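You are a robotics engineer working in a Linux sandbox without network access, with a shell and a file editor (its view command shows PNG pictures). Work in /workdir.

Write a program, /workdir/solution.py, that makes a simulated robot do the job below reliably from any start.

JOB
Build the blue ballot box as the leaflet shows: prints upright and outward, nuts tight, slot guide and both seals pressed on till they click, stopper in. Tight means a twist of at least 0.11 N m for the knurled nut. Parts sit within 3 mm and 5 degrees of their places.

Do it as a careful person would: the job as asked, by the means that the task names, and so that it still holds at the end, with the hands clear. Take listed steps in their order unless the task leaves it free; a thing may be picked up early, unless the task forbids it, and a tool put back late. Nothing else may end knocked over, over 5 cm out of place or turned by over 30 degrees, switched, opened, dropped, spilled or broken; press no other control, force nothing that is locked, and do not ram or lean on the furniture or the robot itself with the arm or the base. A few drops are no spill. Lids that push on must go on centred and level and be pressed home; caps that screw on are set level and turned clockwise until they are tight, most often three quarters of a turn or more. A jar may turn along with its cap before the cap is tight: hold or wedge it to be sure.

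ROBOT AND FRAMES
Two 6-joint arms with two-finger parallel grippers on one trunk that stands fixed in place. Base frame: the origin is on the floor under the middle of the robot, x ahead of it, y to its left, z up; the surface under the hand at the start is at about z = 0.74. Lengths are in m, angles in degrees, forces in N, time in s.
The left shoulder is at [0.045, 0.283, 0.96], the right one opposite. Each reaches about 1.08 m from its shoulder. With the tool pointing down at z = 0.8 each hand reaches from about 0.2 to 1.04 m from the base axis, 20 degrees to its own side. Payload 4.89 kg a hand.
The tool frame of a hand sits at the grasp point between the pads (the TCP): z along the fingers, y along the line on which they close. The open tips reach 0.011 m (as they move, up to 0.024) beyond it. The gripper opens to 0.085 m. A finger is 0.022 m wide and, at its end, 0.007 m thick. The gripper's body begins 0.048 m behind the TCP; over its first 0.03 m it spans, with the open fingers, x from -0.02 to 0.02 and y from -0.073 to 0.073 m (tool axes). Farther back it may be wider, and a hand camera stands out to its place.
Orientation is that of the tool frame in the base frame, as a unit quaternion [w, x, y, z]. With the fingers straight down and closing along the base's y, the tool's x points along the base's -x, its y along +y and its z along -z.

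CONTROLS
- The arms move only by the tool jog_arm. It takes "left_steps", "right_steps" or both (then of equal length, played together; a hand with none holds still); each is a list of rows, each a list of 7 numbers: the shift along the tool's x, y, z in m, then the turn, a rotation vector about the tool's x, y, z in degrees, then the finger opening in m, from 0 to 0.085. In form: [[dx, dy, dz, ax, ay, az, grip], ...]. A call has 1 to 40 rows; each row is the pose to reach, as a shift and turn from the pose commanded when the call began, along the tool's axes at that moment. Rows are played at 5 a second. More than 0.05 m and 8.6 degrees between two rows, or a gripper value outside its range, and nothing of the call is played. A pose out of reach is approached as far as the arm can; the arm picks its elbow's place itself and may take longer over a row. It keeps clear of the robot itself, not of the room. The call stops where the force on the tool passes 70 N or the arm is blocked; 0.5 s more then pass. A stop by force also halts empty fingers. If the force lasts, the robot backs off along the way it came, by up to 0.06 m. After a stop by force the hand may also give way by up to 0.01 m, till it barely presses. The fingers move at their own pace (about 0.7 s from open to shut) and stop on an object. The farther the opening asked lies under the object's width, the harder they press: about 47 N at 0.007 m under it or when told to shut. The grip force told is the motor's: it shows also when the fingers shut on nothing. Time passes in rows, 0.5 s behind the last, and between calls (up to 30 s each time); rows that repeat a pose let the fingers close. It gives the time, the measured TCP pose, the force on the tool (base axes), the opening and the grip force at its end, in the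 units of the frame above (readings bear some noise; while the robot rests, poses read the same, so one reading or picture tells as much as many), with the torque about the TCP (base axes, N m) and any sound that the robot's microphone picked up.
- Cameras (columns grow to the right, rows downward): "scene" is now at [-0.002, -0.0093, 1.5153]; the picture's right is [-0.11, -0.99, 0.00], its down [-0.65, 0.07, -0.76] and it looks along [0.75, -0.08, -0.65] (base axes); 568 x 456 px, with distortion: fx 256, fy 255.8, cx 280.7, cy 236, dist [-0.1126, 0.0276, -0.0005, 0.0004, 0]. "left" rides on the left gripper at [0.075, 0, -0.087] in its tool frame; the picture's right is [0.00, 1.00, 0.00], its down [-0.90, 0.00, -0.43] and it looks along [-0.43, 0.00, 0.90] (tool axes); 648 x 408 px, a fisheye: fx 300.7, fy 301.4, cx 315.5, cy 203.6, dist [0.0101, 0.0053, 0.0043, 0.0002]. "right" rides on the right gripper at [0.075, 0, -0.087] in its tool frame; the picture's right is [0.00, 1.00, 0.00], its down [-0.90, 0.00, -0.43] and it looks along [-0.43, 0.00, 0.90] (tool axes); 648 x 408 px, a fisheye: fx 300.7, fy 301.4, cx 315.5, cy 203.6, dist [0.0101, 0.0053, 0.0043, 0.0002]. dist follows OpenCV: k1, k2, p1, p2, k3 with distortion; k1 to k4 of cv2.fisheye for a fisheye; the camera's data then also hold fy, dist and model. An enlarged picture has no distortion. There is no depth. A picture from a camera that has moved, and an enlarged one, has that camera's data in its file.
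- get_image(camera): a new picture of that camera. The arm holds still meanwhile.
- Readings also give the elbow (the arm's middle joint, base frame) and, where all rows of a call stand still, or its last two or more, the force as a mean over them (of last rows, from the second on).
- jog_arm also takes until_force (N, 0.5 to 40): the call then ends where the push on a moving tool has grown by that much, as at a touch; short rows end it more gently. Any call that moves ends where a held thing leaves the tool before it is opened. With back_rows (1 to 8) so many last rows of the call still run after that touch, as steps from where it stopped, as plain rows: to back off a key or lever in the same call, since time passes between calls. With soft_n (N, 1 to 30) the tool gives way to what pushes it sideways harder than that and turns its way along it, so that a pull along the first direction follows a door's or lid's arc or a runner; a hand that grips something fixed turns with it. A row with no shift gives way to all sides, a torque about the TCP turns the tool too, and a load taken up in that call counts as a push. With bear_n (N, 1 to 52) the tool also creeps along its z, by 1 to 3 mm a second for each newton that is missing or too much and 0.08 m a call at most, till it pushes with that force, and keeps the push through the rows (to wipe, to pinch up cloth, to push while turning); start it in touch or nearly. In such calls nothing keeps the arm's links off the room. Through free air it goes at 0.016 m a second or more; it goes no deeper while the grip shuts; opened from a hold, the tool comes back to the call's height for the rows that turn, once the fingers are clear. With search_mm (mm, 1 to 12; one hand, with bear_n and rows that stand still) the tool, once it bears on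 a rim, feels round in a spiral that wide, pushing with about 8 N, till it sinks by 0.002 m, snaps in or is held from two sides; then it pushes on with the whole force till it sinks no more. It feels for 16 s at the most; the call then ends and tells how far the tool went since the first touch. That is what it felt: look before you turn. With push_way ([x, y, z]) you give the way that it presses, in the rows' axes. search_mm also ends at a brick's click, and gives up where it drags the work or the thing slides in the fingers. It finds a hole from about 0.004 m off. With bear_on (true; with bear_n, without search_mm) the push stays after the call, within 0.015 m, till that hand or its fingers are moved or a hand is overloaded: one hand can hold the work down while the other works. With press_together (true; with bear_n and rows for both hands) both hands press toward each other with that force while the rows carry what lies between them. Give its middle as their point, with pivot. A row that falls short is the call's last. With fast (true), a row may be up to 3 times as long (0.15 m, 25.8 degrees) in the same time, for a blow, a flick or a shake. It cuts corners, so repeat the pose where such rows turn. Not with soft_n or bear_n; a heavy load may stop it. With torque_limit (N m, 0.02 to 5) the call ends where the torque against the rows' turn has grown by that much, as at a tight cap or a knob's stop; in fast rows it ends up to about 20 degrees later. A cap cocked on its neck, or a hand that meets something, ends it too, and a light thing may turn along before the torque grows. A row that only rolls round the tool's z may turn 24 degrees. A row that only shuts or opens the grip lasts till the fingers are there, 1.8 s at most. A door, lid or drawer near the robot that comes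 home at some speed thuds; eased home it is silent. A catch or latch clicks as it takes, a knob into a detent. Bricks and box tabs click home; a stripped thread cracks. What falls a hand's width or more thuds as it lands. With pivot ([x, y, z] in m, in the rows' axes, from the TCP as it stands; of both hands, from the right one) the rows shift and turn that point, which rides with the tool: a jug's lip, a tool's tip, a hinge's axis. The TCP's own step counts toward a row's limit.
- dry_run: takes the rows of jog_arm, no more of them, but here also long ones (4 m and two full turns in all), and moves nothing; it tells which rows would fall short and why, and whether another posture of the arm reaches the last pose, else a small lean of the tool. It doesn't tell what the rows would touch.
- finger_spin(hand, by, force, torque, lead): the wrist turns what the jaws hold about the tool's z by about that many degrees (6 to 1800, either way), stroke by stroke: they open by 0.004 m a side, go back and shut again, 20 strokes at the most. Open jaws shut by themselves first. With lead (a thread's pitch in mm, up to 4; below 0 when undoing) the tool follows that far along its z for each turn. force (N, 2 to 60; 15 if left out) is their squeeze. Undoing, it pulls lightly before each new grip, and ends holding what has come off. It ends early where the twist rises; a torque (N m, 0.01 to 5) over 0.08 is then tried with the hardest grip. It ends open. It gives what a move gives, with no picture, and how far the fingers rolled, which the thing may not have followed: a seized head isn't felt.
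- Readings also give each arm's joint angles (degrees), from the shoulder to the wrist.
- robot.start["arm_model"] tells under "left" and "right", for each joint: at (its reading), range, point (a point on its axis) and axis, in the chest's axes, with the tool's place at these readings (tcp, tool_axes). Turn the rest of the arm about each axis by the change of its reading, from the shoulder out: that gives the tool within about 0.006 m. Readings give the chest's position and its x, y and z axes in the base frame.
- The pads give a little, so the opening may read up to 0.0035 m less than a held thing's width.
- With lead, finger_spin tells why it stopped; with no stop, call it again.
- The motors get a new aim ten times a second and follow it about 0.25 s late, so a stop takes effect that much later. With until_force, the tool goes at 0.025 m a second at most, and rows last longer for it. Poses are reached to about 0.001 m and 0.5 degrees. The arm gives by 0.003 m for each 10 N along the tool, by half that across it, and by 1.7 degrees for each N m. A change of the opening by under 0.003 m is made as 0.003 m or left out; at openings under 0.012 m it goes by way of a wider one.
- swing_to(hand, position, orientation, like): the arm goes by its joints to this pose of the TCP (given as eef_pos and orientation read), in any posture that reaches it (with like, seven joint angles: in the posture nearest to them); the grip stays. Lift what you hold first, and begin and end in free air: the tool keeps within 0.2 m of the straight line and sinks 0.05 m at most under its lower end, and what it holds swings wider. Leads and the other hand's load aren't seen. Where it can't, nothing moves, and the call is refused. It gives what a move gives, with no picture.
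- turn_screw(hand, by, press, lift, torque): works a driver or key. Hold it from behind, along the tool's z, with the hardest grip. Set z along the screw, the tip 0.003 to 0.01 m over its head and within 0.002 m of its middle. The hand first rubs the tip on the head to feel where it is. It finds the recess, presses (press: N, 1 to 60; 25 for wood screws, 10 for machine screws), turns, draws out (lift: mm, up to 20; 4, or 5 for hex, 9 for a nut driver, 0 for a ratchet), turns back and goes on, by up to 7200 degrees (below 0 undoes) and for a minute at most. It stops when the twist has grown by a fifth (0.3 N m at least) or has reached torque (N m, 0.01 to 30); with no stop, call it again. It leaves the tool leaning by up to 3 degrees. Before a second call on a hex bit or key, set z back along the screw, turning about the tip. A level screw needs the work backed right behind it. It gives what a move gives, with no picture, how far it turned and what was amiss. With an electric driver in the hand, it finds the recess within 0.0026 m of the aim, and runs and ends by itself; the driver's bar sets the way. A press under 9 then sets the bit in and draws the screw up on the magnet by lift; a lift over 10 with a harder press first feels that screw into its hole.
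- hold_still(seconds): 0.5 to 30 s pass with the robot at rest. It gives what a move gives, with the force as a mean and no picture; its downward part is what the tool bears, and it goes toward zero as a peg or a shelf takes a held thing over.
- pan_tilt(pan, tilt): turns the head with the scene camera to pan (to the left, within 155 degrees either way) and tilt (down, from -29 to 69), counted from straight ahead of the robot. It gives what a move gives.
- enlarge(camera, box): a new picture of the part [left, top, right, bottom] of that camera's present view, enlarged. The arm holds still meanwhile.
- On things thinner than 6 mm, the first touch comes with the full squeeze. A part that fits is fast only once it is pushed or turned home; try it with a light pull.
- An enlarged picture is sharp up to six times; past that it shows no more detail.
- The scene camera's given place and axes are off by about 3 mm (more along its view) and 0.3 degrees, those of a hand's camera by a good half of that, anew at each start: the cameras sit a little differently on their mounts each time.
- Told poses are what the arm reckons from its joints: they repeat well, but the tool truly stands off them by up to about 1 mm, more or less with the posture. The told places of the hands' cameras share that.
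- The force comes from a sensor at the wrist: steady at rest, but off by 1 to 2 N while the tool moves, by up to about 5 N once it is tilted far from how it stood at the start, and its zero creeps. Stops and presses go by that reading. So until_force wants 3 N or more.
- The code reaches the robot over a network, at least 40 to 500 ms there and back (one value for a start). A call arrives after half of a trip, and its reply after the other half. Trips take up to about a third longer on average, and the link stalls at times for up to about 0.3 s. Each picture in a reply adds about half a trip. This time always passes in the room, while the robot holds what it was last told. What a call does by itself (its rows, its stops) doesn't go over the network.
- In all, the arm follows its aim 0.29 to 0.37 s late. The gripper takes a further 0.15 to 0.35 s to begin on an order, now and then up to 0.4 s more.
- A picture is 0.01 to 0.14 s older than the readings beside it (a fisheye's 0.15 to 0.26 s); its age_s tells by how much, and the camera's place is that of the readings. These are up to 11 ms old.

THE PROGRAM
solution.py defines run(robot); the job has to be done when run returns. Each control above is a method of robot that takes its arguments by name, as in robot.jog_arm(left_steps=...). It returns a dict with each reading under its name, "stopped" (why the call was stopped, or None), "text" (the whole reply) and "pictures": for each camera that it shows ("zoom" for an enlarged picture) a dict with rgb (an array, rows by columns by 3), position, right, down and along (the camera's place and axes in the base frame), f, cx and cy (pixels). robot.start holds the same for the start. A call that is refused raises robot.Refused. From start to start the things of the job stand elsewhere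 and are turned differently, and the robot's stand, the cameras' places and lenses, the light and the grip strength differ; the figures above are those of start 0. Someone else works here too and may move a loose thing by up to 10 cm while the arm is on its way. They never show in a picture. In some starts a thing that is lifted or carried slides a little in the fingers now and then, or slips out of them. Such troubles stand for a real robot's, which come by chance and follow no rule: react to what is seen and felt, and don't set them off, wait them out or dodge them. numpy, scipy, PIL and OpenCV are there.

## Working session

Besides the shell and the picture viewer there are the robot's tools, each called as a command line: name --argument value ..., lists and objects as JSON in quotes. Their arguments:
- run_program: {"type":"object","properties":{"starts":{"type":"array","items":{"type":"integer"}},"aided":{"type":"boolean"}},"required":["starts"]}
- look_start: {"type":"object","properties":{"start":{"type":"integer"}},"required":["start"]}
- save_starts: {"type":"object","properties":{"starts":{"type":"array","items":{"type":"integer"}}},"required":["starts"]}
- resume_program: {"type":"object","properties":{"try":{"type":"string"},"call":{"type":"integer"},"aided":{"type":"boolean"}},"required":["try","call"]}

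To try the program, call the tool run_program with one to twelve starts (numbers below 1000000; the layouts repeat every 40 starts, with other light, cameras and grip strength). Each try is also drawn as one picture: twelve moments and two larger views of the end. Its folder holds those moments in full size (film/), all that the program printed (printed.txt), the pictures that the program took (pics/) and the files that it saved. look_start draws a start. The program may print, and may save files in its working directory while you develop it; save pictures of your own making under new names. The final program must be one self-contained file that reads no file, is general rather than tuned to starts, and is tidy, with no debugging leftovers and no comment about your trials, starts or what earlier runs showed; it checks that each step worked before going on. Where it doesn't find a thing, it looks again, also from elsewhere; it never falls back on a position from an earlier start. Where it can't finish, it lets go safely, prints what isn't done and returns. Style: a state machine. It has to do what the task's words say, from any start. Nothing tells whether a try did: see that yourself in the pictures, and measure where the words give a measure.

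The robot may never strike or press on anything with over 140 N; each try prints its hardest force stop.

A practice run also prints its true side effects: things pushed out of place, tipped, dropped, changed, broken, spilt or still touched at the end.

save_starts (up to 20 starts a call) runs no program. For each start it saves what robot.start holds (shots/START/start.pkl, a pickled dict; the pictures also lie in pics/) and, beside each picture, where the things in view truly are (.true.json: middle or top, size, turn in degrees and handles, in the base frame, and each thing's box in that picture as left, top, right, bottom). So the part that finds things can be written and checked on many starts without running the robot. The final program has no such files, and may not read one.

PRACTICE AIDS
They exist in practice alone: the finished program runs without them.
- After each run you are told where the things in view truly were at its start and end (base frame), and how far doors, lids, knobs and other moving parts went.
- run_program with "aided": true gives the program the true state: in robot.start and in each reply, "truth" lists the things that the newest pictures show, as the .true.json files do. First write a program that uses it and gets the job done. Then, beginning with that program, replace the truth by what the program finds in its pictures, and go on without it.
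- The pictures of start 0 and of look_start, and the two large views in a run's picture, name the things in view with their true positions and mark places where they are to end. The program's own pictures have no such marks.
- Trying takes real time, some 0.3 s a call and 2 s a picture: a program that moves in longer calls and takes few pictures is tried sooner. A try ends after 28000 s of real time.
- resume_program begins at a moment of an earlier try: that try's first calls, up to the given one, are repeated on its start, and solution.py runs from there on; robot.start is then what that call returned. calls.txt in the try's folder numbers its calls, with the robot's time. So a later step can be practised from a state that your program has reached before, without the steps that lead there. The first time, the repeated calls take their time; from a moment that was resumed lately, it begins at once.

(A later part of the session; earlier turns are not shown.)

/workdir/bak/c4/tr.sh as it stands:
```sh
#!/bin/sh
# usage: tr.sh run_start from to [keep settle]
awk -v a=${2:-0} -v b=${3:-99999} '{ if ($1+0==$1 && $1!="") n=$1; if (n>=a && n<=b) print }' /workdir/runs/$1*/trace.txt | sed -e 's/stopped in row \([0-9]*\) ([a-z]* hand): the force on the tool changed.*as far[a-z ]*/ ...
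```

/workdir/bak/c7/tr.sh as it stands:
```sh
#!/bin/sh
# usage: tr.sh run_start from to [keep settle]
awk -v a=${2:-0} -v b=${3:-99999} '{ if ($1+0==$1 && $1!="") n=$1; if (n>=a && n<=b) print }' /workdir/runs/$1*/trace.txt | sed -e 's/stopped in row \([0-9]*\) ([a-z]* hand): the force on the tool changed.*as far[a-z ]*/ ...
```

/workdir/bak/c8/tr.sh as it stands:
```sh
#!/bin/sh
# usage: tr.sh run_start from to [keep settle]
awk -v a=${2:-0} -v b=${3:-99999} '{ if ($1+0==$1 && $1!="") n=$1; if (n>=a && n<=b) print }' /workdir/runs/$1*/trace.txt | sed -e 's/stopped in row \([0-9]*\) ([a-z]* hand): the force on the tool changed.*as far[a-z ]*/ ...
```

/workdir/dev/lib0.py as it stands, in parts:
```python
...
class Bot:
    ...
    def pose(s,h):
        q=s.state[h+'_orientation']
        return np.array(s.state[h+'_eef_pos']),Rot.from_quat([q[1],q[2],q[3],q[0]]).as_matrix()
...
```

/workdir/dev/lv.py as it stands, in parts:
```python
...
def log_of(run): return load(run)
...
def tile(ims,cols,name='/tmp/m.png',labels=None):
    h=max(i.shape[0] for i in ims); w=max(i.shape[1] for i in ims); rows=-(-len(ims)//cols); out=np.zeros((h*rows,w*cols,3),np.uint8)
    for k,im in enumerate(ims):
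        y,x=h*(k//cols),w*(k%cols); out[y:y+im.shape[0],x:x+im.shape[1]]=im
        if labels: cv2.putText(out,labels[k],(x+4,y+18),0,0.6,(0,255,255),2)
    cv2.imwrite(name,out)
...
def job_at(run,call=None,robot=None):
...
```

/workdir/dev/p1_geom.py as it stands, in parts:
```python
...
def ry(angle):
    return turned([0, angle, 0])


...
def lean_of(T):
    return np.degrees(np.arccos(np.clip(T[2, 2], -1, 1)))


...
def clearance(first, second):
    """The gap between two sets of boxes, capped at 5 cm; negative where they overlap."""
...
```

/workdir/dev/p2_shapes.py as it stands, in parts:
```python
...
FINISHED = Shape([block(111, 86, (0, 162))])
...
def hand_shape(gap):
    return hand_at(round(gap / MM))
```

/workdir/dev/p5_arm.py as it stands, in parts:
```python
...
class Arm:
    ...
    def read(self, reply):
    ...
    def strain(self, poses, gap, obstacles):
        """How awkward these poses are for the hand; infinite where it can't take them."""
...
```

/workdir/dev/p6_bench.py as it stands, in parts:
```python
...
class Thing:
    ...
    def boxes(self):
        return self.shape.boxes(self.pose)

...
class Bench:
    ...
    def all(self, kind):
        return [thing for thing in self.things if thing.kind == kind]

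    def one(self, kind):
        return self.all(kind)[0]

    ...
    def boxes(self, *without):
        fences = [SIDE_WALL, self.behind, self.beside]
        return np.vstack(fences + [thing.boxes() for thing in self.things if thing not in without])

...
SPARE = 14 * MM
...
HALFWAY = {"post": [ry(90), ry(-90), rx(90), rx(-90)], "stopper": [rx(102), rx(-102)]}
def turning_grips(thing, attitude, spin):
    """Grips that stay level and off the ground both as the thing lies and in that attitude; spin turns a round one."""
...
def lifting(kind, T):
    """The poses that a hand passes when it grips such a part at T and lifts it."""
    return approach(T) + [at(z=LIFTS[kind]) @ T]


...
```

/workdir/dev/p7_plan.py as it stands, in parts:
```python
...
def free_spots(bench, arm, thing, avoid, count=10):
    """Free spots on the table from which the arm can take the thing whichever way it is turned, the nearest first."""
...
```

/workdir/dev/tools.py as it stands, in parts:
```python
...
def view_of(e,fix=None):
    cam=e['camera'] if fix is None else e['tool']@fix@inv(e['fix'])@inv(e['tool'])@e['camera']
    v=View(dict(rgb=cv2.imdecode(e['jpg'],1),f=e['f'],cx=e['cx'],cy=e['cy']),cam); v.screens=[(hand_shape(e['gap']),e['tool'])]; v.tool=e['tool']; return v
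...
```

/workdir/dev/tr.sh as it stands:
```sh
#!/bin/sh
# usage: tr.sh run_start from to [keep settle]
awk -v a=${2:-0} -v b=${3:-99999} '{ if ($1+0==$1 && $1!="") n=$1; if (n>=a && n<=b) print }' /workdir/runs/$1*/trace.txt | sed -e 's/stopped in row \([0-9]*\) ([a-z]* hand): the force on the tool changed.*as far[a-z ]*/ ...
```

```bash
cd /workdir; dev/tr.sh 027_start144 60 115 | grep -v "see v\|inspect\|==" | cut -c1-130; dev/tr.sh 027_start140 40 125 | grep -v "see v\|inspect\|==" | cut -c1-130; grep -h "fallen" runs/027_start144/trace.txt | tail -1; ls runs/027_start144 runs/027_start144/film
```

```text
 61 186.2 take -> gap 0.0219
 63 190.2 DROPPED post row 3 of 12 0.7148 -0.1014 0.9151 yaw 13.32 lean 0.50
 64 191.8 TROUBLE the post has left the fingers | check_load < _dropping_travel < go < align < fit < fit_next < step
 66 195.4 find_again post
 66 195.4 hunt post [0.7148 -0.1014]
 68 197.0 fallen post ['v19'] hints 2 0.66 0.8668 -0.1119 0.7594 yaw -17.47 lean 100.15 cpu 6.5
 74 213.1 fallen post ['v20', 'v21', 'v22'] hints 1 -0.02 0.7624 -0.1372 0.7410 yaw -14.06 lean 79.83 cpu 6.3
 74 213.1 fallen post ['v19'] hints 2 0.28 0.9047 -0.2583 0.7663 yaw 28.08 lean 80.24 cpu 6.5
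 80 237.0 fallen post ['v23', 'v24', 'v25'] hints 1 0.07 0.9714 -0.2789 0.7518 yaw 88.38 lean 89.87 cpu 5.8
 82 246.8 fallen post ['v26'] hints 2 0.23 0.7162 -0.1028 0.7501 yaw 10.96 lean 0.26 cpu 6.7
 89 265.6 fallen post ['v27', 'v28', 'v29'] hints 2 0.70 0.7163 -0.1008 0.7493 yaw 11.08 lean 0.22 cpu 7.4
 89 265.6 hunt -> 0.7163 -0.1008 0.7493 yaw 11.08 lean 0.22
 89 265.6 take right post at 0.7163 -0.1008 0.7493 yaw 11.08 lean 0.22 tilt 0
 93 285.1 take -> gap 0.0219
 95 288.8 ! right row 5 (right hand): the held thing left the tool [0.1 -0.8 -1. ] z 1.0236 gap 0.0
 95 288.8 TROUBLE the post has left the fingers | check_load < arrive < travel < _dropping_travel < go < align < fit < fit_next < 
 97 292.4 find_again post
 97 292.4 hunt post [0.717 -0.1018]
 99 294.0 fallen post ['v31'] hints 2 1.20 0.7394 -0.2223 0.7553 yaw -5.82 lean 92.75 cpu 6.7
 106 313.4 fallen post ['v32', 'v33', 'v34'] hints 1 1.43 0.7196 -0.1110 0.7616 yaw -83.54 lean 96.21 cpu 5.9
 106 313.4 hunt -> 0.7196 -0.1110 0.7616 yaw -83.54 lean 96.21
 106 313.4 put_aside post 0.7196 -0.1110 0.7616 yaw -83.54 lean 96.21
 106 313.4 TROUBLE no hand can get at the post | put_aside < fetch < fit < fit_next < step
 106 313.4 find_again post
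 106 313.4 hunt post [0.7196 -0.111 ]
 108 327.0 fallen post ['v35'] hints 1 1.52 0.7416 -0.2204 0.7427 yaw 44.03 lean 82.37 cpu 5.9
 114 343.5 fallen post ['v36', 'v37', 'v38'] hints 1 1.27 0.7201 -0.1113 0.7617 yaw 83.80 lean 96.23 cpu 6.6
 114 343.5 hunt -> 0.7201 -0.1113 0.7617 yaw 83.80 lean 96.23
 114 343.5 put_aside post 0.7201 -0.1113 0.7617 yaw 83.80 lean 96.23
 114 343.5 TROUBLE no hand can get at the post | put_aside < fetch < fit < fit_next < step
 114 343.5 find_again post
 114 343.5 hunt post [0.7201 -0.1113]
 40 102.6 ! right heard: thud [0.1 0.4 -0.2] z 1.0243 gap 0.034
 40 102.6 DROPPED post row 9 of 16 0.6515 -0.1289 0.9158 yaw -5.62 lean 0.14
 41 104.3 TROUBLE the post has left the fingers | check_load < _dropping_travel < go < align < fit < fit_next < step
 43 107.8 find_again post
 43 107.8 hunt post [0.6515 -0.129 ]
 45 109.9 fallen post ['v15'] hints 1 1.36 0.6796 -0.1708 0.7633 yaw -28.47 lean 87.29 cpu 6.1
 52 132.8 fallen post ['v16', 'v17', 'v18'] hints 1 0.05 0.6820 -0.1790 0.7310 yaw 86.02 lean 71.29 cpu 6.6
 52 132.8 fallen post ['v15'] hints 1 0.17 0.8418 -0.1360 0.7696 yaw 14.65 lean 82.87 cpu 6.2
 58 156.5 fallen post ['v19', 'v20', 'v21'] hints 1 0.07 0.8413 -0.1341 0.7764 yaw 67.20 lean 71.88 cpu 6.7
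 60 166.2 fallen post ['v22'] hints 1 0.09 0.7343 0.1029 0.7610 yaw -17.09 lean 90.00 cpu 5.8
 62 175.8 fallen post ['v23'] hints 1 0.39 0.7563 0.1402 0.7689 yaw 50.82 lean 100.34 cpu 5.4
 70 198.3 fallen post ['v24', 'v25', 'v26'] hints 1 -0.01 0.7527 0.0359 0.7392 yaw -126.70 lean 84.44 cpu 6.3
 70 198.3 fallen post ['v23'] hints 1 0.14 0.6849 0.1413 0.7611 yaw 37.34 lean 90.01 cpu 5.7
 73 217.6 fallen post ['v27'] hints 1 0.54 0.6576 -0.1150 0.7500 yaw 76.74 lean 0.01 cpu 6.3
 80 236.0 fallen post ['v28', 'v29', 'v30'] hints 2 0.65 0.6578 -0.1160 0.7514 yaw 76.78 lean 0.53 cpu 7.3
 80 236.0 hunt -> 0.6578 -0.1160 0.7514 yaw 76.78 lean 0.53
 80 236.0 take right post at 0.6578 -0.1160 0.7514 yaw 76.78 lean 0.53 tilt 0
 84 255.3 take -> gap 0.0218
 86 259.9 ! right heard: thud; row 10 (right hand): the held thing left the tool [0. -0.7 -0.8] z 1.0243 gap 0.0
 86 259.9 TROUBLE the post has left the fingers | check_load < arrive < travel < _dropping_travel < go < align < fit < fit_next < 
 88 263.3 find_again post
 88 263.3 hunt post [0.6542 -0.1216]
 90 265.6 fallen post ['v32'] hints 2 1.65 0.7025 0.0213 0.7600 yaw -31.90 lean 88.29 cpu 5.5
 97 285.9 fallen post ['v33', 'v34', 'v35'] hints 1 1.57 0.6993 0.0208 0.7693 yaw 74.89 lean 93.51 cpu 6.0
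 97 285.9 hunt -> 0.6993 0.0208 0.7693 yaw 74.89 lean 93.51
 97 285.9 put_aside post 0.6993 0.0208 0.7693 yaw 74.89 lean 93.51
 97 285.9 take right post at 0.6993 0.0208 0.7693 yaw 74.89 lean 93.51 tilt 15
 102 310.4 take -> gap 0.0218
 103 312.5 set_down 0.9238 -0.5469 0.7550 yaw -105.11 lean 90.00
 104 315.4 ! right heard: thud; row 11 (right hand): the held thing left the tool [0.5 -0.7 -0.3] z 0.9385 gap 0.0
 104 315.4 TROUBLE the post has left the fingers | check_load < arrive < travel < _dropping_travel < go < set_down < put_aside < f
 106 318.8 find_again post
 106 318.8 hunt post [0.7933 -0.2121]
 108 322.8 fallen post ['v37'] hints 1 1.42 0.8105 -0.1684 0.7510 yaw 102.22 lean 90.01 cpu 7.5
 114 342.0 fallen post ['v38', 'v39', 'v40'] hints 1 0.14 0.8116 -0.1650 0.7511 yaw -119.00 lean 89.73 cpu 6.4
 114 342.0 fallen post ['v37'] hints 1 0.48 0.6729 -0.1947 0.7321 yaw 52.15 lean 85.24 cpu 7.3
 121 370.8 fallen post ['v41', 'v42', 'v43'] hints 1 0.04 0.6803 -0.1806 0.7515 yaw 152.16 lean 89.99 cpu 5.7
 124 382.5 fallen post ['v44'] hints 1 0.82 0.7851 -0.1459 0.7530 yaw 98.25 lean 96.61 cpu 6.4
 148  472.5    fallen post ['v52', 'v53', 'v54'] hints 2 1.57 0.7196 -0.1114 0.7616 yaw 103.52 lean 96.23 cpu 7.2
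runs/027_start144:
calls.txt
cp.pkl
film
film.png
log.pkl
pics
printed.txt
solution.py
texts.txt
trace.txt

runs/027_start144/film:
00_0s.png
01_19s.png
02_31s.png
03_76s.png
04_115s.png
05_161s.png
06_184s.png
07_229s.png
08_283s.png
09_358s.png
10_423s.png
11_488s.png
```

```bash
cd /workdir; export OMP_NUM_THREADS=1; cat dev/lf.py | head -40; python3 dev/lf.py 027_start140:15 027_start140:16 027_start140:37 027_start140:38 027_start144:19 027_start144:32
```

```text
# usage: lf.py RUN:view[:k] ... -> /tmp/m.png ; draws the find_fallen results on their views
exec(open('/workdir/dev/lv.py').read())
def fcase(run, i, k=0):
    L = log_of(run); f = L[i]['fallen'][k]; views = []
    for j, scr in zip(f['views'], f['screens']):
        v = view_of(L[j]); v.screens = [(hand_at(g), T) for g, T in scr if g is not None]; views.append(v)
    b = Bench(); b.edge = f['edge']
    for kind, T in f['things']: b.add(kind, T)
    return f, views, b
if __name__ == '__main__' and sys.argv[0].endswith('lf.py'):
    ims, lab = [], []
    for a in sys.argv[1:]:
        run, i, *k = a.split(':'); f, views, b = fcase(run, int(i), int(k[0]) if k else 0)
        for j, v in zip(f['views'], views):
            ims.append(overlay(v, SHAPES[f['kind']], [f['pose']], [], size=400)); lab.append('%s v%d %.2f' % (run[-3:], j, f['weight']))
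    tile(ims, min(4, len(ims)), labels=lab)
```

View /tmp/m.png

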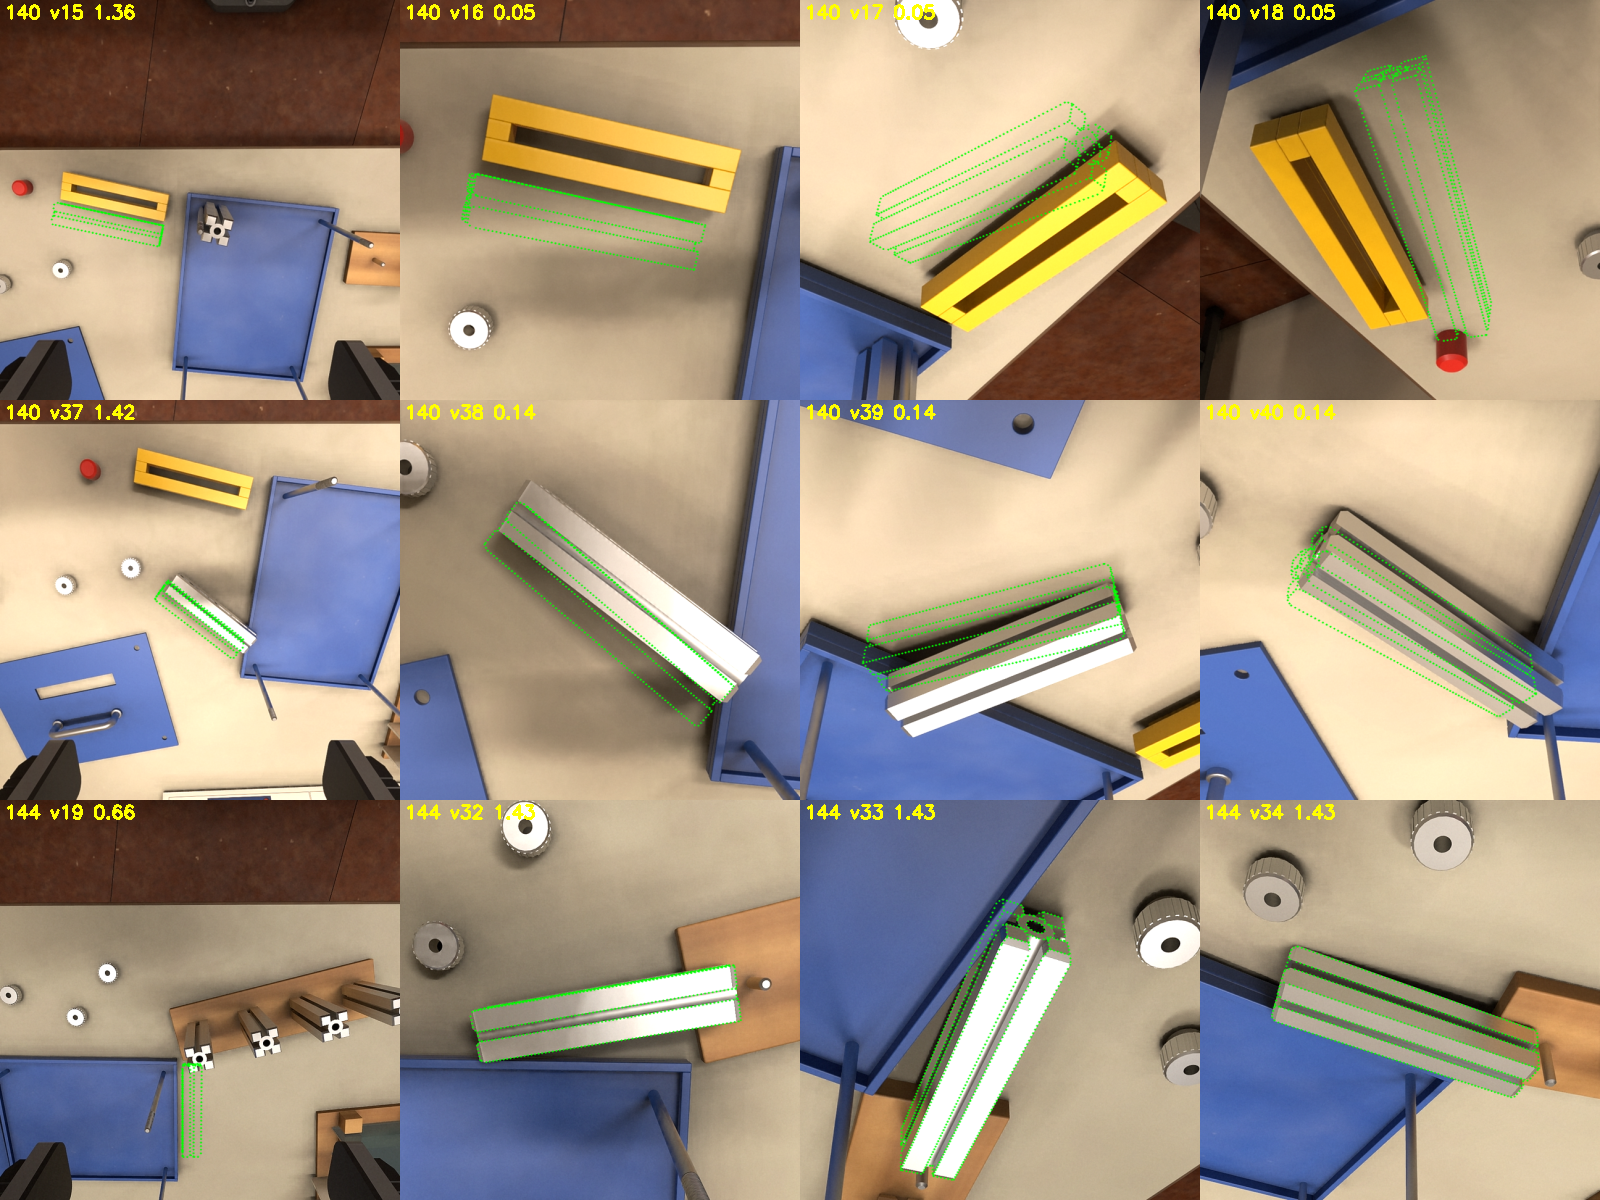

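```bash
cd /workdir; export OMP_NUM_THREADS=1; grep -h "fallen" runs/027_start143/trace.txt | tail -8 | cut -c1-150; grep -h "fallen" runs/026_start104/trace.txt | tail -8 | cut -c1-150;  grep -h "fallen" runs/027_start140/trace.txt | sed -n '/printed/p' | head -5 | cut -c1-150; dev/tr.sh 024_start98 160 175 | cut -c1-120
```

```text
 219  558.7    fallen window ['v59', 'v60', 'v61'] hints 1 0.14 1.0068 -0.1715 0.7334 yaw -101.79 lean 47.08 cpu 9.0
 219  558.7    fallen window ['v58'] hints 1 0.14 0.7999 -0.2395 0.7870 yaw 104.70 lean 90.55 cpu 16.0
 221  587.8    fallen window ['v62'] hints 1 0.23 0.9712 -0.2615 0.7409 yaw -12.39 lean 14.87 cpu 17.1
 229  621.3    fallen window ['v63', 'v64', 'v65'] hints 1 -0.00 0.9593 -0.2222 0.7409 yaw 78.22 lean 14.77 cpu 7.0
 229  621.3    fallen window ['v62'] hints 1 0.19 0.9706 -0.1262 0.7409 yaw -103.34 lean 15.07 cpu 16.0
 235  654.6    fallen window ['v66', 'v67', 'v68'] hints 1 0.08 1.0128 -0.0952 0.7431 yaw -97.25 lean 43.22 cpu 7.4
 237  666.3    fallen window ['v69'] hints 1 0.72 0.7874 -0.1141 0.7513 yaw -37.99 lean 89.97 cpu 16.8
 244  700.1    fallen window ['v70', 'v71', 'v72'] hints 1 0.30 0.7878 -0.1145 0.7527 yaw -37.64 lean 86.60 cpu 15.7
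 240  683.0    fallen window ['v74'] hints 1 0.24 0.7885 0.1943 0.7423 yaw 10.70 lean 16.64 cpu 10.0
 243  700.6    fallen window ['v75'] hints 1 0.46 0.8521 -0.1957 0.7375 yaw -94.69 lean 15.15 cpu 10.8
 249  722.1    fallen window ['v76', 'v77', 'v78'] hints 1 0.16 0.7425 -0.1929 0.7591 yaw -97.92 lean 119.42 cpu 5.4
 249  722.1    fallen window ['v75'] hints 1 0.30 0.7317 -0.0690 0.7513 yaw -75.58 lean 45.00 cpu 10.6
 252  746.2    fallen window ['v79'] hints 1 0.85 1.0304 -0.1243 0.7401 yaw -93.31 lean 44.96 cpu 11.5
 259  773.5    fallen window ['v80', 'v81', 'v82'] hints 1 0.39 1.0230 -0.1211 0.7316 yaw -82.13 lean 45.19 cpu 5.9
 259  773.5    fallen window ['v79'] hints 1 0.63 1.1168 0.2875 0.7426 yaw -14.80 lean 70.07 cpu 11.7
 266  805.5    fallen window ['v83', 'v84', 'v85'] hints 1 0.81 1.0807 0.2740 0.7160 yaw 89.22 lean 21.75 cpu 4.7
 310  803.6    fallen printed ['v85'] hints 1 0.30 0.7469 0.0861 0.8229 yaw -28.05 lean 90.01 cpu 13.0
 316  826.6    fallen printed ['v86', 'v87', 'v88'] hints 1 0.04 0.7908 0.0083 0.7381 yaw 176.10 lean 44.87 cpu 13.5
 316  826.6    fallen printed ['v85'] hints 1 0.28 0.8870 -0.0516 0.7464 yaw 89.18 lean 54.93 cpu 11.7
 323  864.7    fallen printed ['v89', 'v90', 'v91'] hints 1 0.09 1.0144 0.0273 0.7464 yaw -86.77 lean 42.18 cpu 12.8
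 326  885.9    fallen printed ['v92'] hints 1 0.18 0.9394 0.0540 0.7482 yaw 92.55 lean 15.00 cpu 12.7
 160 387.7 take -> gap 0.0029
 163 394.0 ! left row 4 (left hand): the held thing left the tool [1.3 1. -0.4] z 0.9593 gap 0.0
 163 394.0 TROUBLE the window has left the fingers | check_load < arrive < travel < go < pass_panel < fetch < fit < fit_
 163 394.0 == RECOVER wall 760 cpu 97
 166 401.8 find_again window
 166 401.8 == PANELS wall 766 cpu 97
 166 401.8 take left window at 0.8479 0.1351 0.7482 yaw -86.38 lean 0.04 tilt 39
 168 406.0 see v44 window [0.35, 0.34] NONE
 168 406.0 TROUBLE the window isn't where it was | update < take < pick < pass_panel < fetch < fit < fit_next < step
 168 406.0 == RECOVER wall 771 cpu 98
 169 411.9 find_again window
 173 421.2 == PANELS wall 823 cpu 127
 173 421.2 take left window at 0.8479 0.1351 0.7482 yaw -86.38 lean 0.04 tilt 39
 175 453.8 see v46 window [0.33, 0.32] NONE
 175 453.8 TROUBLE the window isn't where it was | update < take < pick < pass_panel < fetch < fit < fit_next < step
 175 453.8 == RECOVER wall 843 cpu 128
```

```bash
cd /workdir; export OMP_NUM_THREADS=1; grep -h "fallen" runs/026_start104/trace.txt | grep window | head -3 | cut -c1-150; cat > /tmp/v.py <<'E'
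exec(open('/workdir/dev/lv.py').read())
import sys
ims,lab=[],[]
for a in sys.argv[1:]:
    run,i=a.split(':'); L=log_of(run); v=view_of(L[int(i)])
    ims.append(cv2.resize(v.rgb.astype(np.uint8),(400,400))); lab.append(run[-3:]+' v'+i)
tile(ims,min(4,len(ims)),labels=lab)
E
cp /tmp/v.py dev/vv.py; python3 dev/vv.py 027_start143:58 027_start143:69 027_start143:70 027_start143:71 024_start98:43 024_start98:44 027_start140:85 027_start140:86 026_start104:52 026_start104:53 026_start104:54 026_start104:55
```

```text
 194  486.7    fallen window ['v53'] hints 1 1.09 0.7276 0.0129 0.7400 yaw -77.62 lean 15.05 cpu 11.3
 201  514.8    fallen window ['v54', 'v55', 'v56'] hints 1 -0.03 0.7262 -0.0417 0.7896 yaw 75.97 lean 88.92 cpu 5.7
 201  514.8    fallen window ['v53'] hints 1 1.69 0.7785 0.0782 0.7365 yaw -172.58 lean 52.14 cpu 11.3
```

View /tmp/m.png

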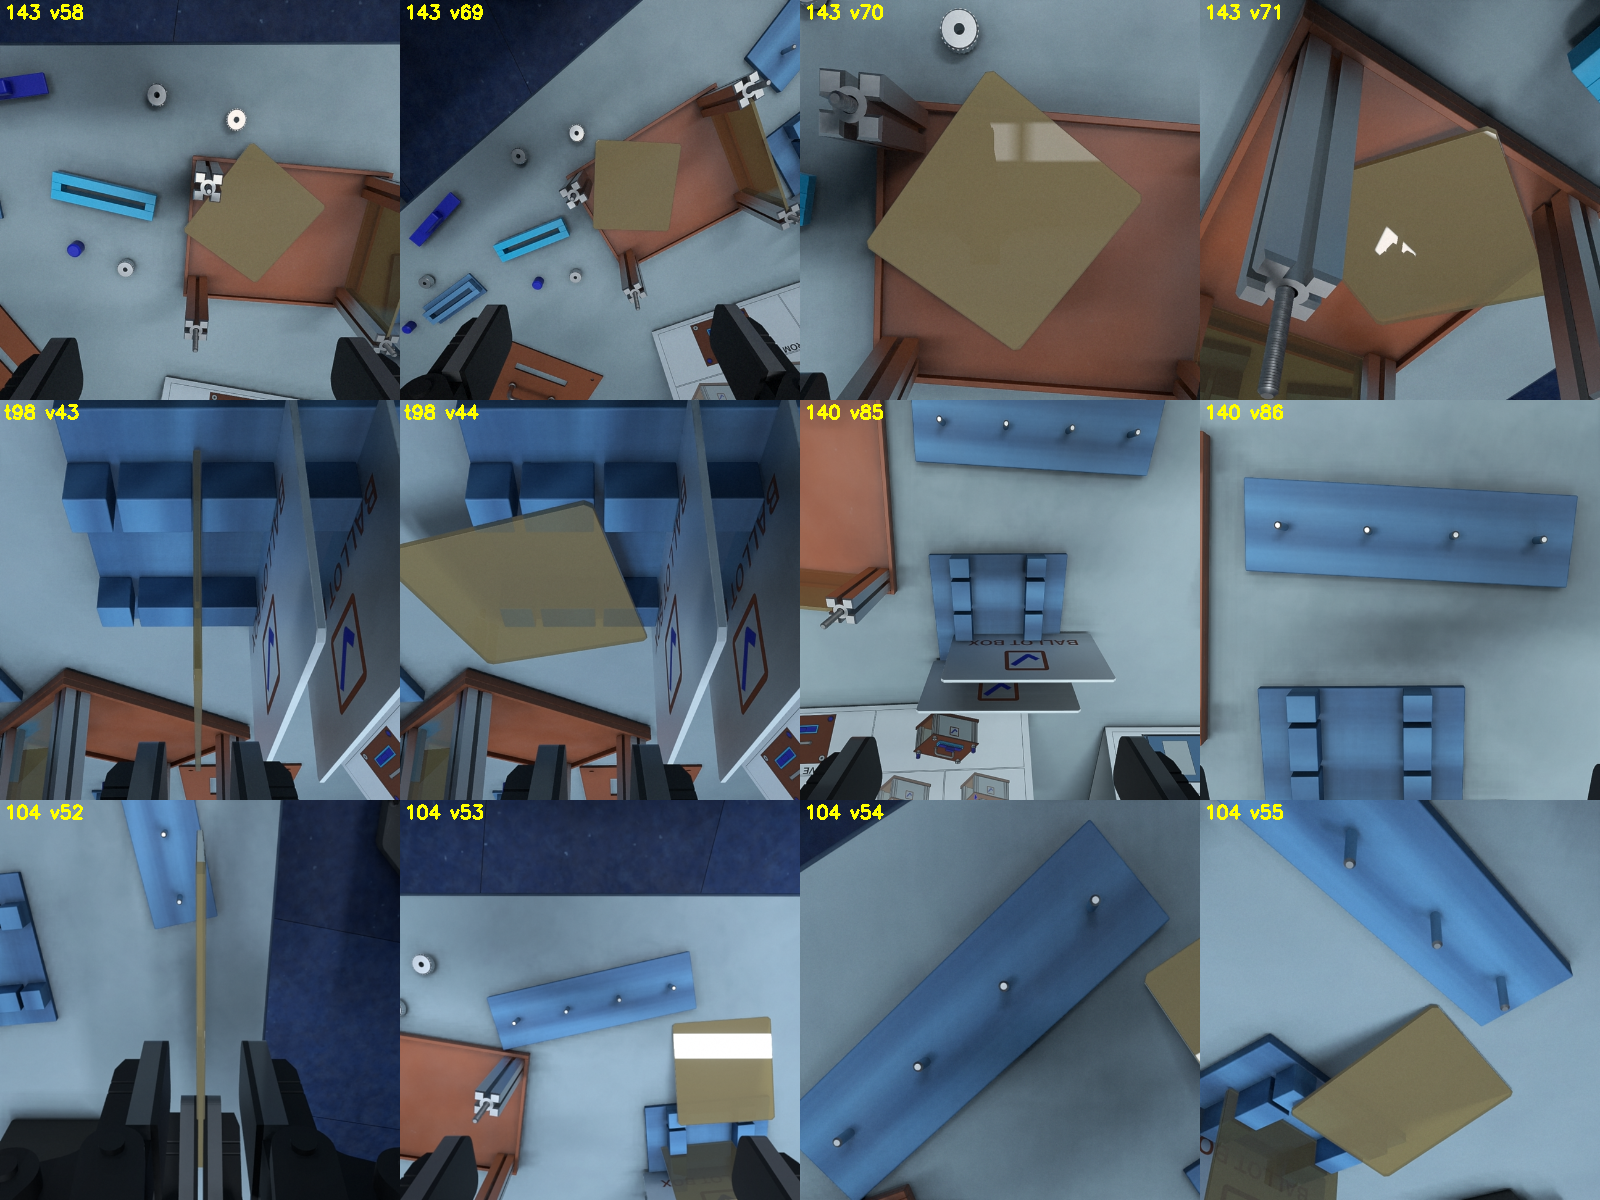

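```bash
cd /workdir; export OMP_NUM_THREADS=1; cat dev/lv.py; cat dev/fakedrop.py | head -70; cat dev/fake.py | head -90
```

```text
exec(open('/workdir/dev/layouts.py').read())
import functools
@functools.lru_cache(8)
def log_of(run): return load(run)
def case(run,i,k=0):
    e=log_of(run)[i]; f=e['fits'][k]; v=view_of(e); v.camera=f['camera']
    shape=Shape([Solid(p,s) for p,s in zip(f['solids'],f.get('sharp',[True]*99))],f['lines']); screens=[(SHAPES[n],T) for n,T in f['screens']]
    return v,shape,f,screens
def overlay(v,shape,poses,screens,gain=1.4,size=None,crop=False):
    im=np.clip(v.rgb[...,::-1]*gain,0,255).astype(np.uint8); uvs=[]
    for T,col in zip(poses,[(0,255,0),(0,0,255),(255,255,0)]):
        if T is None: continue
        uv=v.project(apply(T,outline(v,shape,T,screens,6)[0])); uvs.append(uv)
        for u,w in uv: cv2.circle(im,(int(u*16),int(w*16)),16,col,-1,cv2.LINE_AA,4)
    if crop:
        a=np.vstack(uvs); o=np.maximum(a.min(0)-25,0).astype(int); h=(a.max(0)+25).astype(int); im=im[o[1]:h[1],o[0]:h[0]]
    if size: s=size/max(im.shape[:2]); im=cv2.resize(im,None,fx=s,fy=s,interpolation=cv2.INTER_AREA if s<1 else cv2.INTER_CUBIC)
    return im
def tile(ims,cols,name='/tmp/m.png',labels=None):
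    h=max(i.shape[0] for i in ims); w=max(i.shape[1] for i in ims); rows=-(-len(ims)//cols); out=np.zeros((h*rows,w*cols,3),np.uint8)
    for k,im in enumerate(ims):
        y,x=h*(k//cols),w*(k%cols); out[y:y+im.shape[0],x:x+im.shape[1]]=im
        if labels: cv2.putText(out,labels[k],(x+4,y+18),0,0.6,(0,255,255),2)
    cv2.imwrite(name,out)
def diff(A, B): return '%s %s' % (np.round((A - B)[:3, 3] * 1000, 1), np.round(rotvec_of(A @ inv(B)), 1))
if __name__=='__main__' and len(sys.argv)>1 and sys.argv[0].endswith('lv.py'):
    ims=[];lab=[]
    for a in sys.argv[1:]:
        run,i,*k=a.split(':'); e=log_of(run)[int(i)]
        if not e['fits'] or k==['r']: im=np.clip(view_of(e).rgb[...,::-1]*1.4,0,255).astype(np.uint8); ims.append(cv2.resize(im,(600,600*im.shape[0]//im.shape[1])))
        else:
            v,shape,f,scr=case(run,int(i),int(k[0]) if k else 0); ims.append(overlay(v,shape,[f['seen'],f['prior']],scr,size=600))
        lab.append(a[-12:])
    tile(ims,min(3,len(ims)),labels=lab)
import zlib
def job_at(run,call=None,robot=None):
    C=load(run,'cp.pkl'); n=max(k for k in C if call is None or k<=call); S=pickle.loads(zlib.decompress(C[n]))
    class R:
        start=start_of(int(run.split('start')[1])); Refused=ValueError
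    job=Job(robot or R); b=job.bench; b.__dict__.update(S['bench'],things=[]); th=lambda i: None if i is None else b.things[i]
    for d in S['things']: t=b.add(d['kind'],d['pose']); t.__dict__.update(d,shape=t.shape)
    for t in b.things: t.carrier,t.haunts=th(t.carrier),[(p,th(c)) for p,c in t.haunts]
    for a,d in zip((job.builder.right,job.builder.left),S['arms']): a.__dict__.update(d,robot=robot,load=th(d['load']))
    for s,d in zip(job.seats,S['seats']): s.__dict__.update(done=d['done'],part=th(d['part']))
    job.state=State[S['state']]; return job
def survey_views(run): return [view_of(e) for i,e in enumerate(log_of(run)[:12]) if i not in (0,5)]
"""Offline check of righting: a part lies at a random place in some attitude."""
import sys; args=sys.argv[1:]; sys.argv=['x']
exec(open('/workdir/dev/fake.py').read().replace("__name__ == '__main__'","False"))
def case(n,kind,att):
    r = Fake(n); job = Job(r); b = job.builder = B(r); b.notes = []; r.arms = dict(left=b.left, right=b.right)
    b.scan(SPOTS); bench = job.bench = b.bench = bench_of(n); bench.edge = float(np.clip(bench.one('holder').pose[0, 3] - 0.11, 0.55, 0.64)); bench.fence()
    rng=np.random.default_rng(n+int(lean_of(att))); base=bench.one('base'); base.pose=base_place(bench,b.right,job.seats)
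    for t in small_parts(bench):
        if clearance(t.boxes(),FINISHED.boxes(base.pose))<0.01: bench.things.remove(t)
    for seat in job.seats:
        if seat.kind==kind or (seat.kind=='nut' and kind!='post'): break
        t=bench.loose(seat.kind)[0]; t.pose=seat.poses(bench)[0]; t.fitted=True; t.carrier=base
    for t in bench.loose(kind): bench.things.remove(t)
    while True:
        c=base.pose[:2,3]+(rng.uniform([-.14,-.05],[.1,.35]) if kind=='post' else rng.uniform([-.17,-.3],[.13,.15]))
        g=bench.ground(c[None])
        if not len(g) or c[0]<bench.edge+0.02: continue
        P=at(*g[0])@at(z=2e-4)@rz(rng.uniform(0,360))@resting(SHAPES[kind],att)
        if clearance(SHAPES[kind].boxes(P),bench.boxes())>0: break
    t=bench.add(kind,P); seat=next(s for s in job.seats if s.kind==kind); t0=time.process_time()
    if kind=='stopper': bench.add('guide',bench.one('top').pose@site(0,-32,-3)); bench.things.remove(bench.one('guide')) if len(bench.all('guide'))>1 else 0
    room=clearance(SHAPES[kind].boxes(P)[:1],FINISHED.boxes(base.pose))
    try: b.fetch(seat); b.align(b.right,seat); res='ok'
    except Trouble as e: res='FAIL '+str(e)
    print(n,kind,round(lean_of(att)),np.round(apply(inv(base.pose),g[0])*1000).astype(int),'x %.2f y %.2f'%tuple(c),res,'cpu',int(time.process_time()-t0),*b.notes,flush=True)
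for n in range(int(args[1]),int(args[2])):
    for kind in args[0].split(','):
        for att in ATTITUDES[kind][1:]+ATTITUDES[kind][:1]*(kind in ROUND):
            if not (kind=='guide' and abs(att[2,0])>0.9): case(n,kind,att)
"""Offline check of planning: a kinematic robot, true poses instead of pictures."""
exec(open('/workdir/dev/layouts.py').read())
import re, traceback
class Fake:
    class Refused(Exception): pass
    def __init__(s, n):
        s.start = start_of(n); s.T = {}; s.g = dict(left=.085, right=.085); s.t = 0; s.calls = 0; s.arms = {}
        for h in ('left', 'right'): s.T[h] = Arm(s, h).pose
        s.floor = None; s.width = {}
    def reply(s, stopped=None, text=''):
        r = dict(stopped=stopped, text=text)
        for h in s.T:
            x, y, z, w = Rotation.from_matrix(s.T[h][:3, :3]).as_quat()
            r.update({h + '_orientation': [w, x, y, z], h + '_eef_pos': s.T[h][:3, 3], h + '_finger_gap': max(s.g[h], s.width.get(h, 0)), h + '_contact_force': [0, 0, 0]})
        return r
    def jog_arm(s, left_steps=None, right_steps=None, until_force=None, torque_limit=None, bear_n=None):
        h, rows = ('left', left_steps) if left_steps else ('right', right_steps); T0 = s.T[h]; a = s.arms[h]; s.calls += 1; s.t += 0.7
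        assert 1 <= len(rows) <= 40
        for r in rows:
            T = T0 @ nudge(r[:6]); d = inv(s.T[h]) @ T; rv = rotvec_of(d)
            assert norm(d[:3, 3]) <= 0.05 and (norm(rv) <= 8.6 or (norm(rv[:2]) < 0.01 and abs(rv[2]) <= 24)), (d[:3, 3], rv)
            s.t += max(0.2, norm(d[:3, 3]) / 0.025 if until_force else 0)
            if a.slack(T) < 0 or abs(a.twist(T)) > 175 or abs(a.twist(T) - a.twist(s.T[h])) > 60:
                print('   !! reach', h, round(a.slack(T), 4), round(a.twist(T)), T[:3, 3]); return s.reply(text='hand out of reach')
            if s.floor is not None and until_force and T[2, 3] < s.floor: return s.reply('force')
            if abs(r[6] - s.g[h]) > 0.002: s.t += 0.8
            s.T[h], s.g[h] = T, r[6]
            if r[6] > s.width.get(h, 0) + 0.003: s.width[h] = 0
        return s.reply('torque' if torque_limit and s.strokes() else None, 'heard: snap' if bear_n else '')
    def strokes(s):
        s.nut.pose = at(z=-0.00072) @ s.nut.pose; return s.nut.pose[2, 3] < 0.8645
    def finger_spin(s, **k): s.t += 18; return s.reply(text='rose to the torque')
class B(Builder):
    def view(s, arm, points):
        s.robot.t += 0.5; return collections.namedtuple('V', 'eye')((arm.pose @ arm.mount)[:3, 3])
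    def measure(s, arm, t): s.robot.t += 0.5; return t.pose
    def measure_load(s, *a): pass
    def inspect(s, kind, pose, hints=()):
        s.close_looks(apply(pose, SHAPES[kind].corners)); return s.bench.add(kind, pose)
    def rod_shift(s, *a): return np.eye(4)
    def close_on(s, arm, thing, grip):
        s.robot.width[arm.name] = 0; f = arm.fingers
        def fingers(g): s.robot.width[arm.name] = grip.width; f(g)
        arm.fingers = fingers; Builder.close_on(s, arm, thing, grip); del arm.fingers
        tilt = lean_of(arm.pose @ DOWN)
        if (abs(tilt - 40) > 1 or inv(arm.hold)[0, 3] > 0) and arm.name == 'left' if thing.kind in PANELS else tilt > 11: s.notes.append('%s%d%s' % (thing.kind, round(tilt), 'x' * int(thing.kind in PANELS and inv(arm.hold)[0, 3] > 0)))
    def insert(s, arm, seat, pose):
        s.robot.floor = (at(z=seat.rest - 0.0005) @ pose @ inv(arm.hold))[2, 3]; Builder.insert(s, arm, seat, pose); s.robot.floor = None
    def set_down(s, arm, pose, blind=False):
        s.notes.append('ASIDE:' + arm.load.kind); s.robot.floor = (pose @ inv(arm.hold))[2, 3]; Builder.set_down(s, arm, pose); s.robot.floor = None
    def screw_down(s, seat): s.robot.nut = seat.part; Builder.screw_down(s, seat)
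    def press_home(s, seat):
        s.robot.floor = seat.part.pose[2, 3] + seat.part.shape.high[2] + 0.024 - 0.002 * (seat.kind == 'stopper'); Builder.press_home(s, seat); s.robot.floor = None
    def slide(s, arm, t, goal):
        s.notes.append('SLIDE:%s(%d,%d,%d)' % (t.kind, *np.round((goal - t.pose)[:2, 3] * 1000), round(wrap(yaw_of(goal) - yaw_of(t.pose))))); Builder.slide(s, arm, t, goal)
fit_near = lambda *a: None
print_faces = lambda *a: True
Arm.calibrate = lambda s: None
def trial(n):
    r = Fake(n); job = Job(r); b = job.builder = B(r); b.notes = []; r.arms = dict(left=b.left, right=b.right); t0 = time.process_time()
    b.scan(SPOTS); bench = job.bench = b.bench = bench_of(n); bench.edge = min(t.pose[0, 3] for t in bench.things) - 0.06
    bench.edge = float(np.clip(bench.one('holder').pose[0, 3] - 0.11, 0.55, 0.64))
    rng = np.random.default_rng(n); bench.fence()
    def scatter(kind, x, y):
        while True:
            P = at(bench.edge + rng.uniform(*x), rng.uniform(*y) + bench.one('base').pose[1, 3], TABLE) @ rz(rng.uniform(-100, -80))
            if clearance(SHAPES[kind].boxes(P), bench.boxes()) > 0.015: return bench.add(kind, P)
    if not bench.all('stand'): scatter('stand', (0.13, 0.19), (-0.44, -0.33))
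    while len(bench.all('nut')) < 4: scatter('nut', (0.04, 0.36), (-0.45, 0.1))
    job.state = State.MAKE_ROOM
    try: job.run()
    except Exception: traceback.print_exc()
    print(n, 't', int(r.t), 'calls', r.calls, 'cpu', int(time.process_time() - t0), *b.notes, flush=True)
if __name__ == '__main__':
    for n in map(int, sys.argv[1:]): trial(n)
```

```bash
cd /workdir; export OMP_NUM_THREADS=1; cat > /tmp/a.py <<'E'
exec(open('/workdir/dev/lv.py').read())
job=job_at('027_start144',106); b=job.bench; arm=job.builder.right
t=[p for p in b.all('post') if lean_of(p.pose)>20][0]
obs=b.boxes(t)
print(clearance(t.boxes(),obs))
for att in HALFWAY['post']+[ry(0)]:
    G=turning_grips(t,att,0)
    res=[]
    for g in G:
        T=t.pose@g.pose
        h=hand_shape(g.width+SPARE).boxes(T)
        res.append((round(clearance(h[:4],obs)*1000,1),round(clearance(h[4:],obs)*1000,1),arm.strain(lifting('post',T),g.width+SPARE,obs)))
    print(len(G),sorted(res,key=lambda r:-min(r[:2]))[:5])
spots=free_spots(b,arm,t,FINISHED.boxes(b.one('base').pose)); print([np.round(s[:2,3],2) for s in spots])
E
python3 /tmp/a.py
```

```text
-0.0013022531068128604
0 []
262 [(2.3, 0.5, inf), (2.3, -1.2, inf), (2.3, -3.1, inf), (2.3, -3.1, inf), (1.7, -3.3, inf)]
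0 []
0 []
88 [(-3.8, 10.3, inf), (-3.8, 11.7, inf), (-4.5, 7.7, inf), (-4.5, 14.2, inf), (-5.1, 5.1, inf)]
[array([ 0.83, -0.04]), array([0.67, 0.2 ]), array([ 0.71, -0.68]), array([ 0.67, -0.68]), array([ 0.71, -0.72]), array([ 0.75, -0.72]), array([ 0.67, -0.72]), array([ 0.79, -0.72]), array([ 0.83, -0.72]), array([ 0.87, -0.72])]
```

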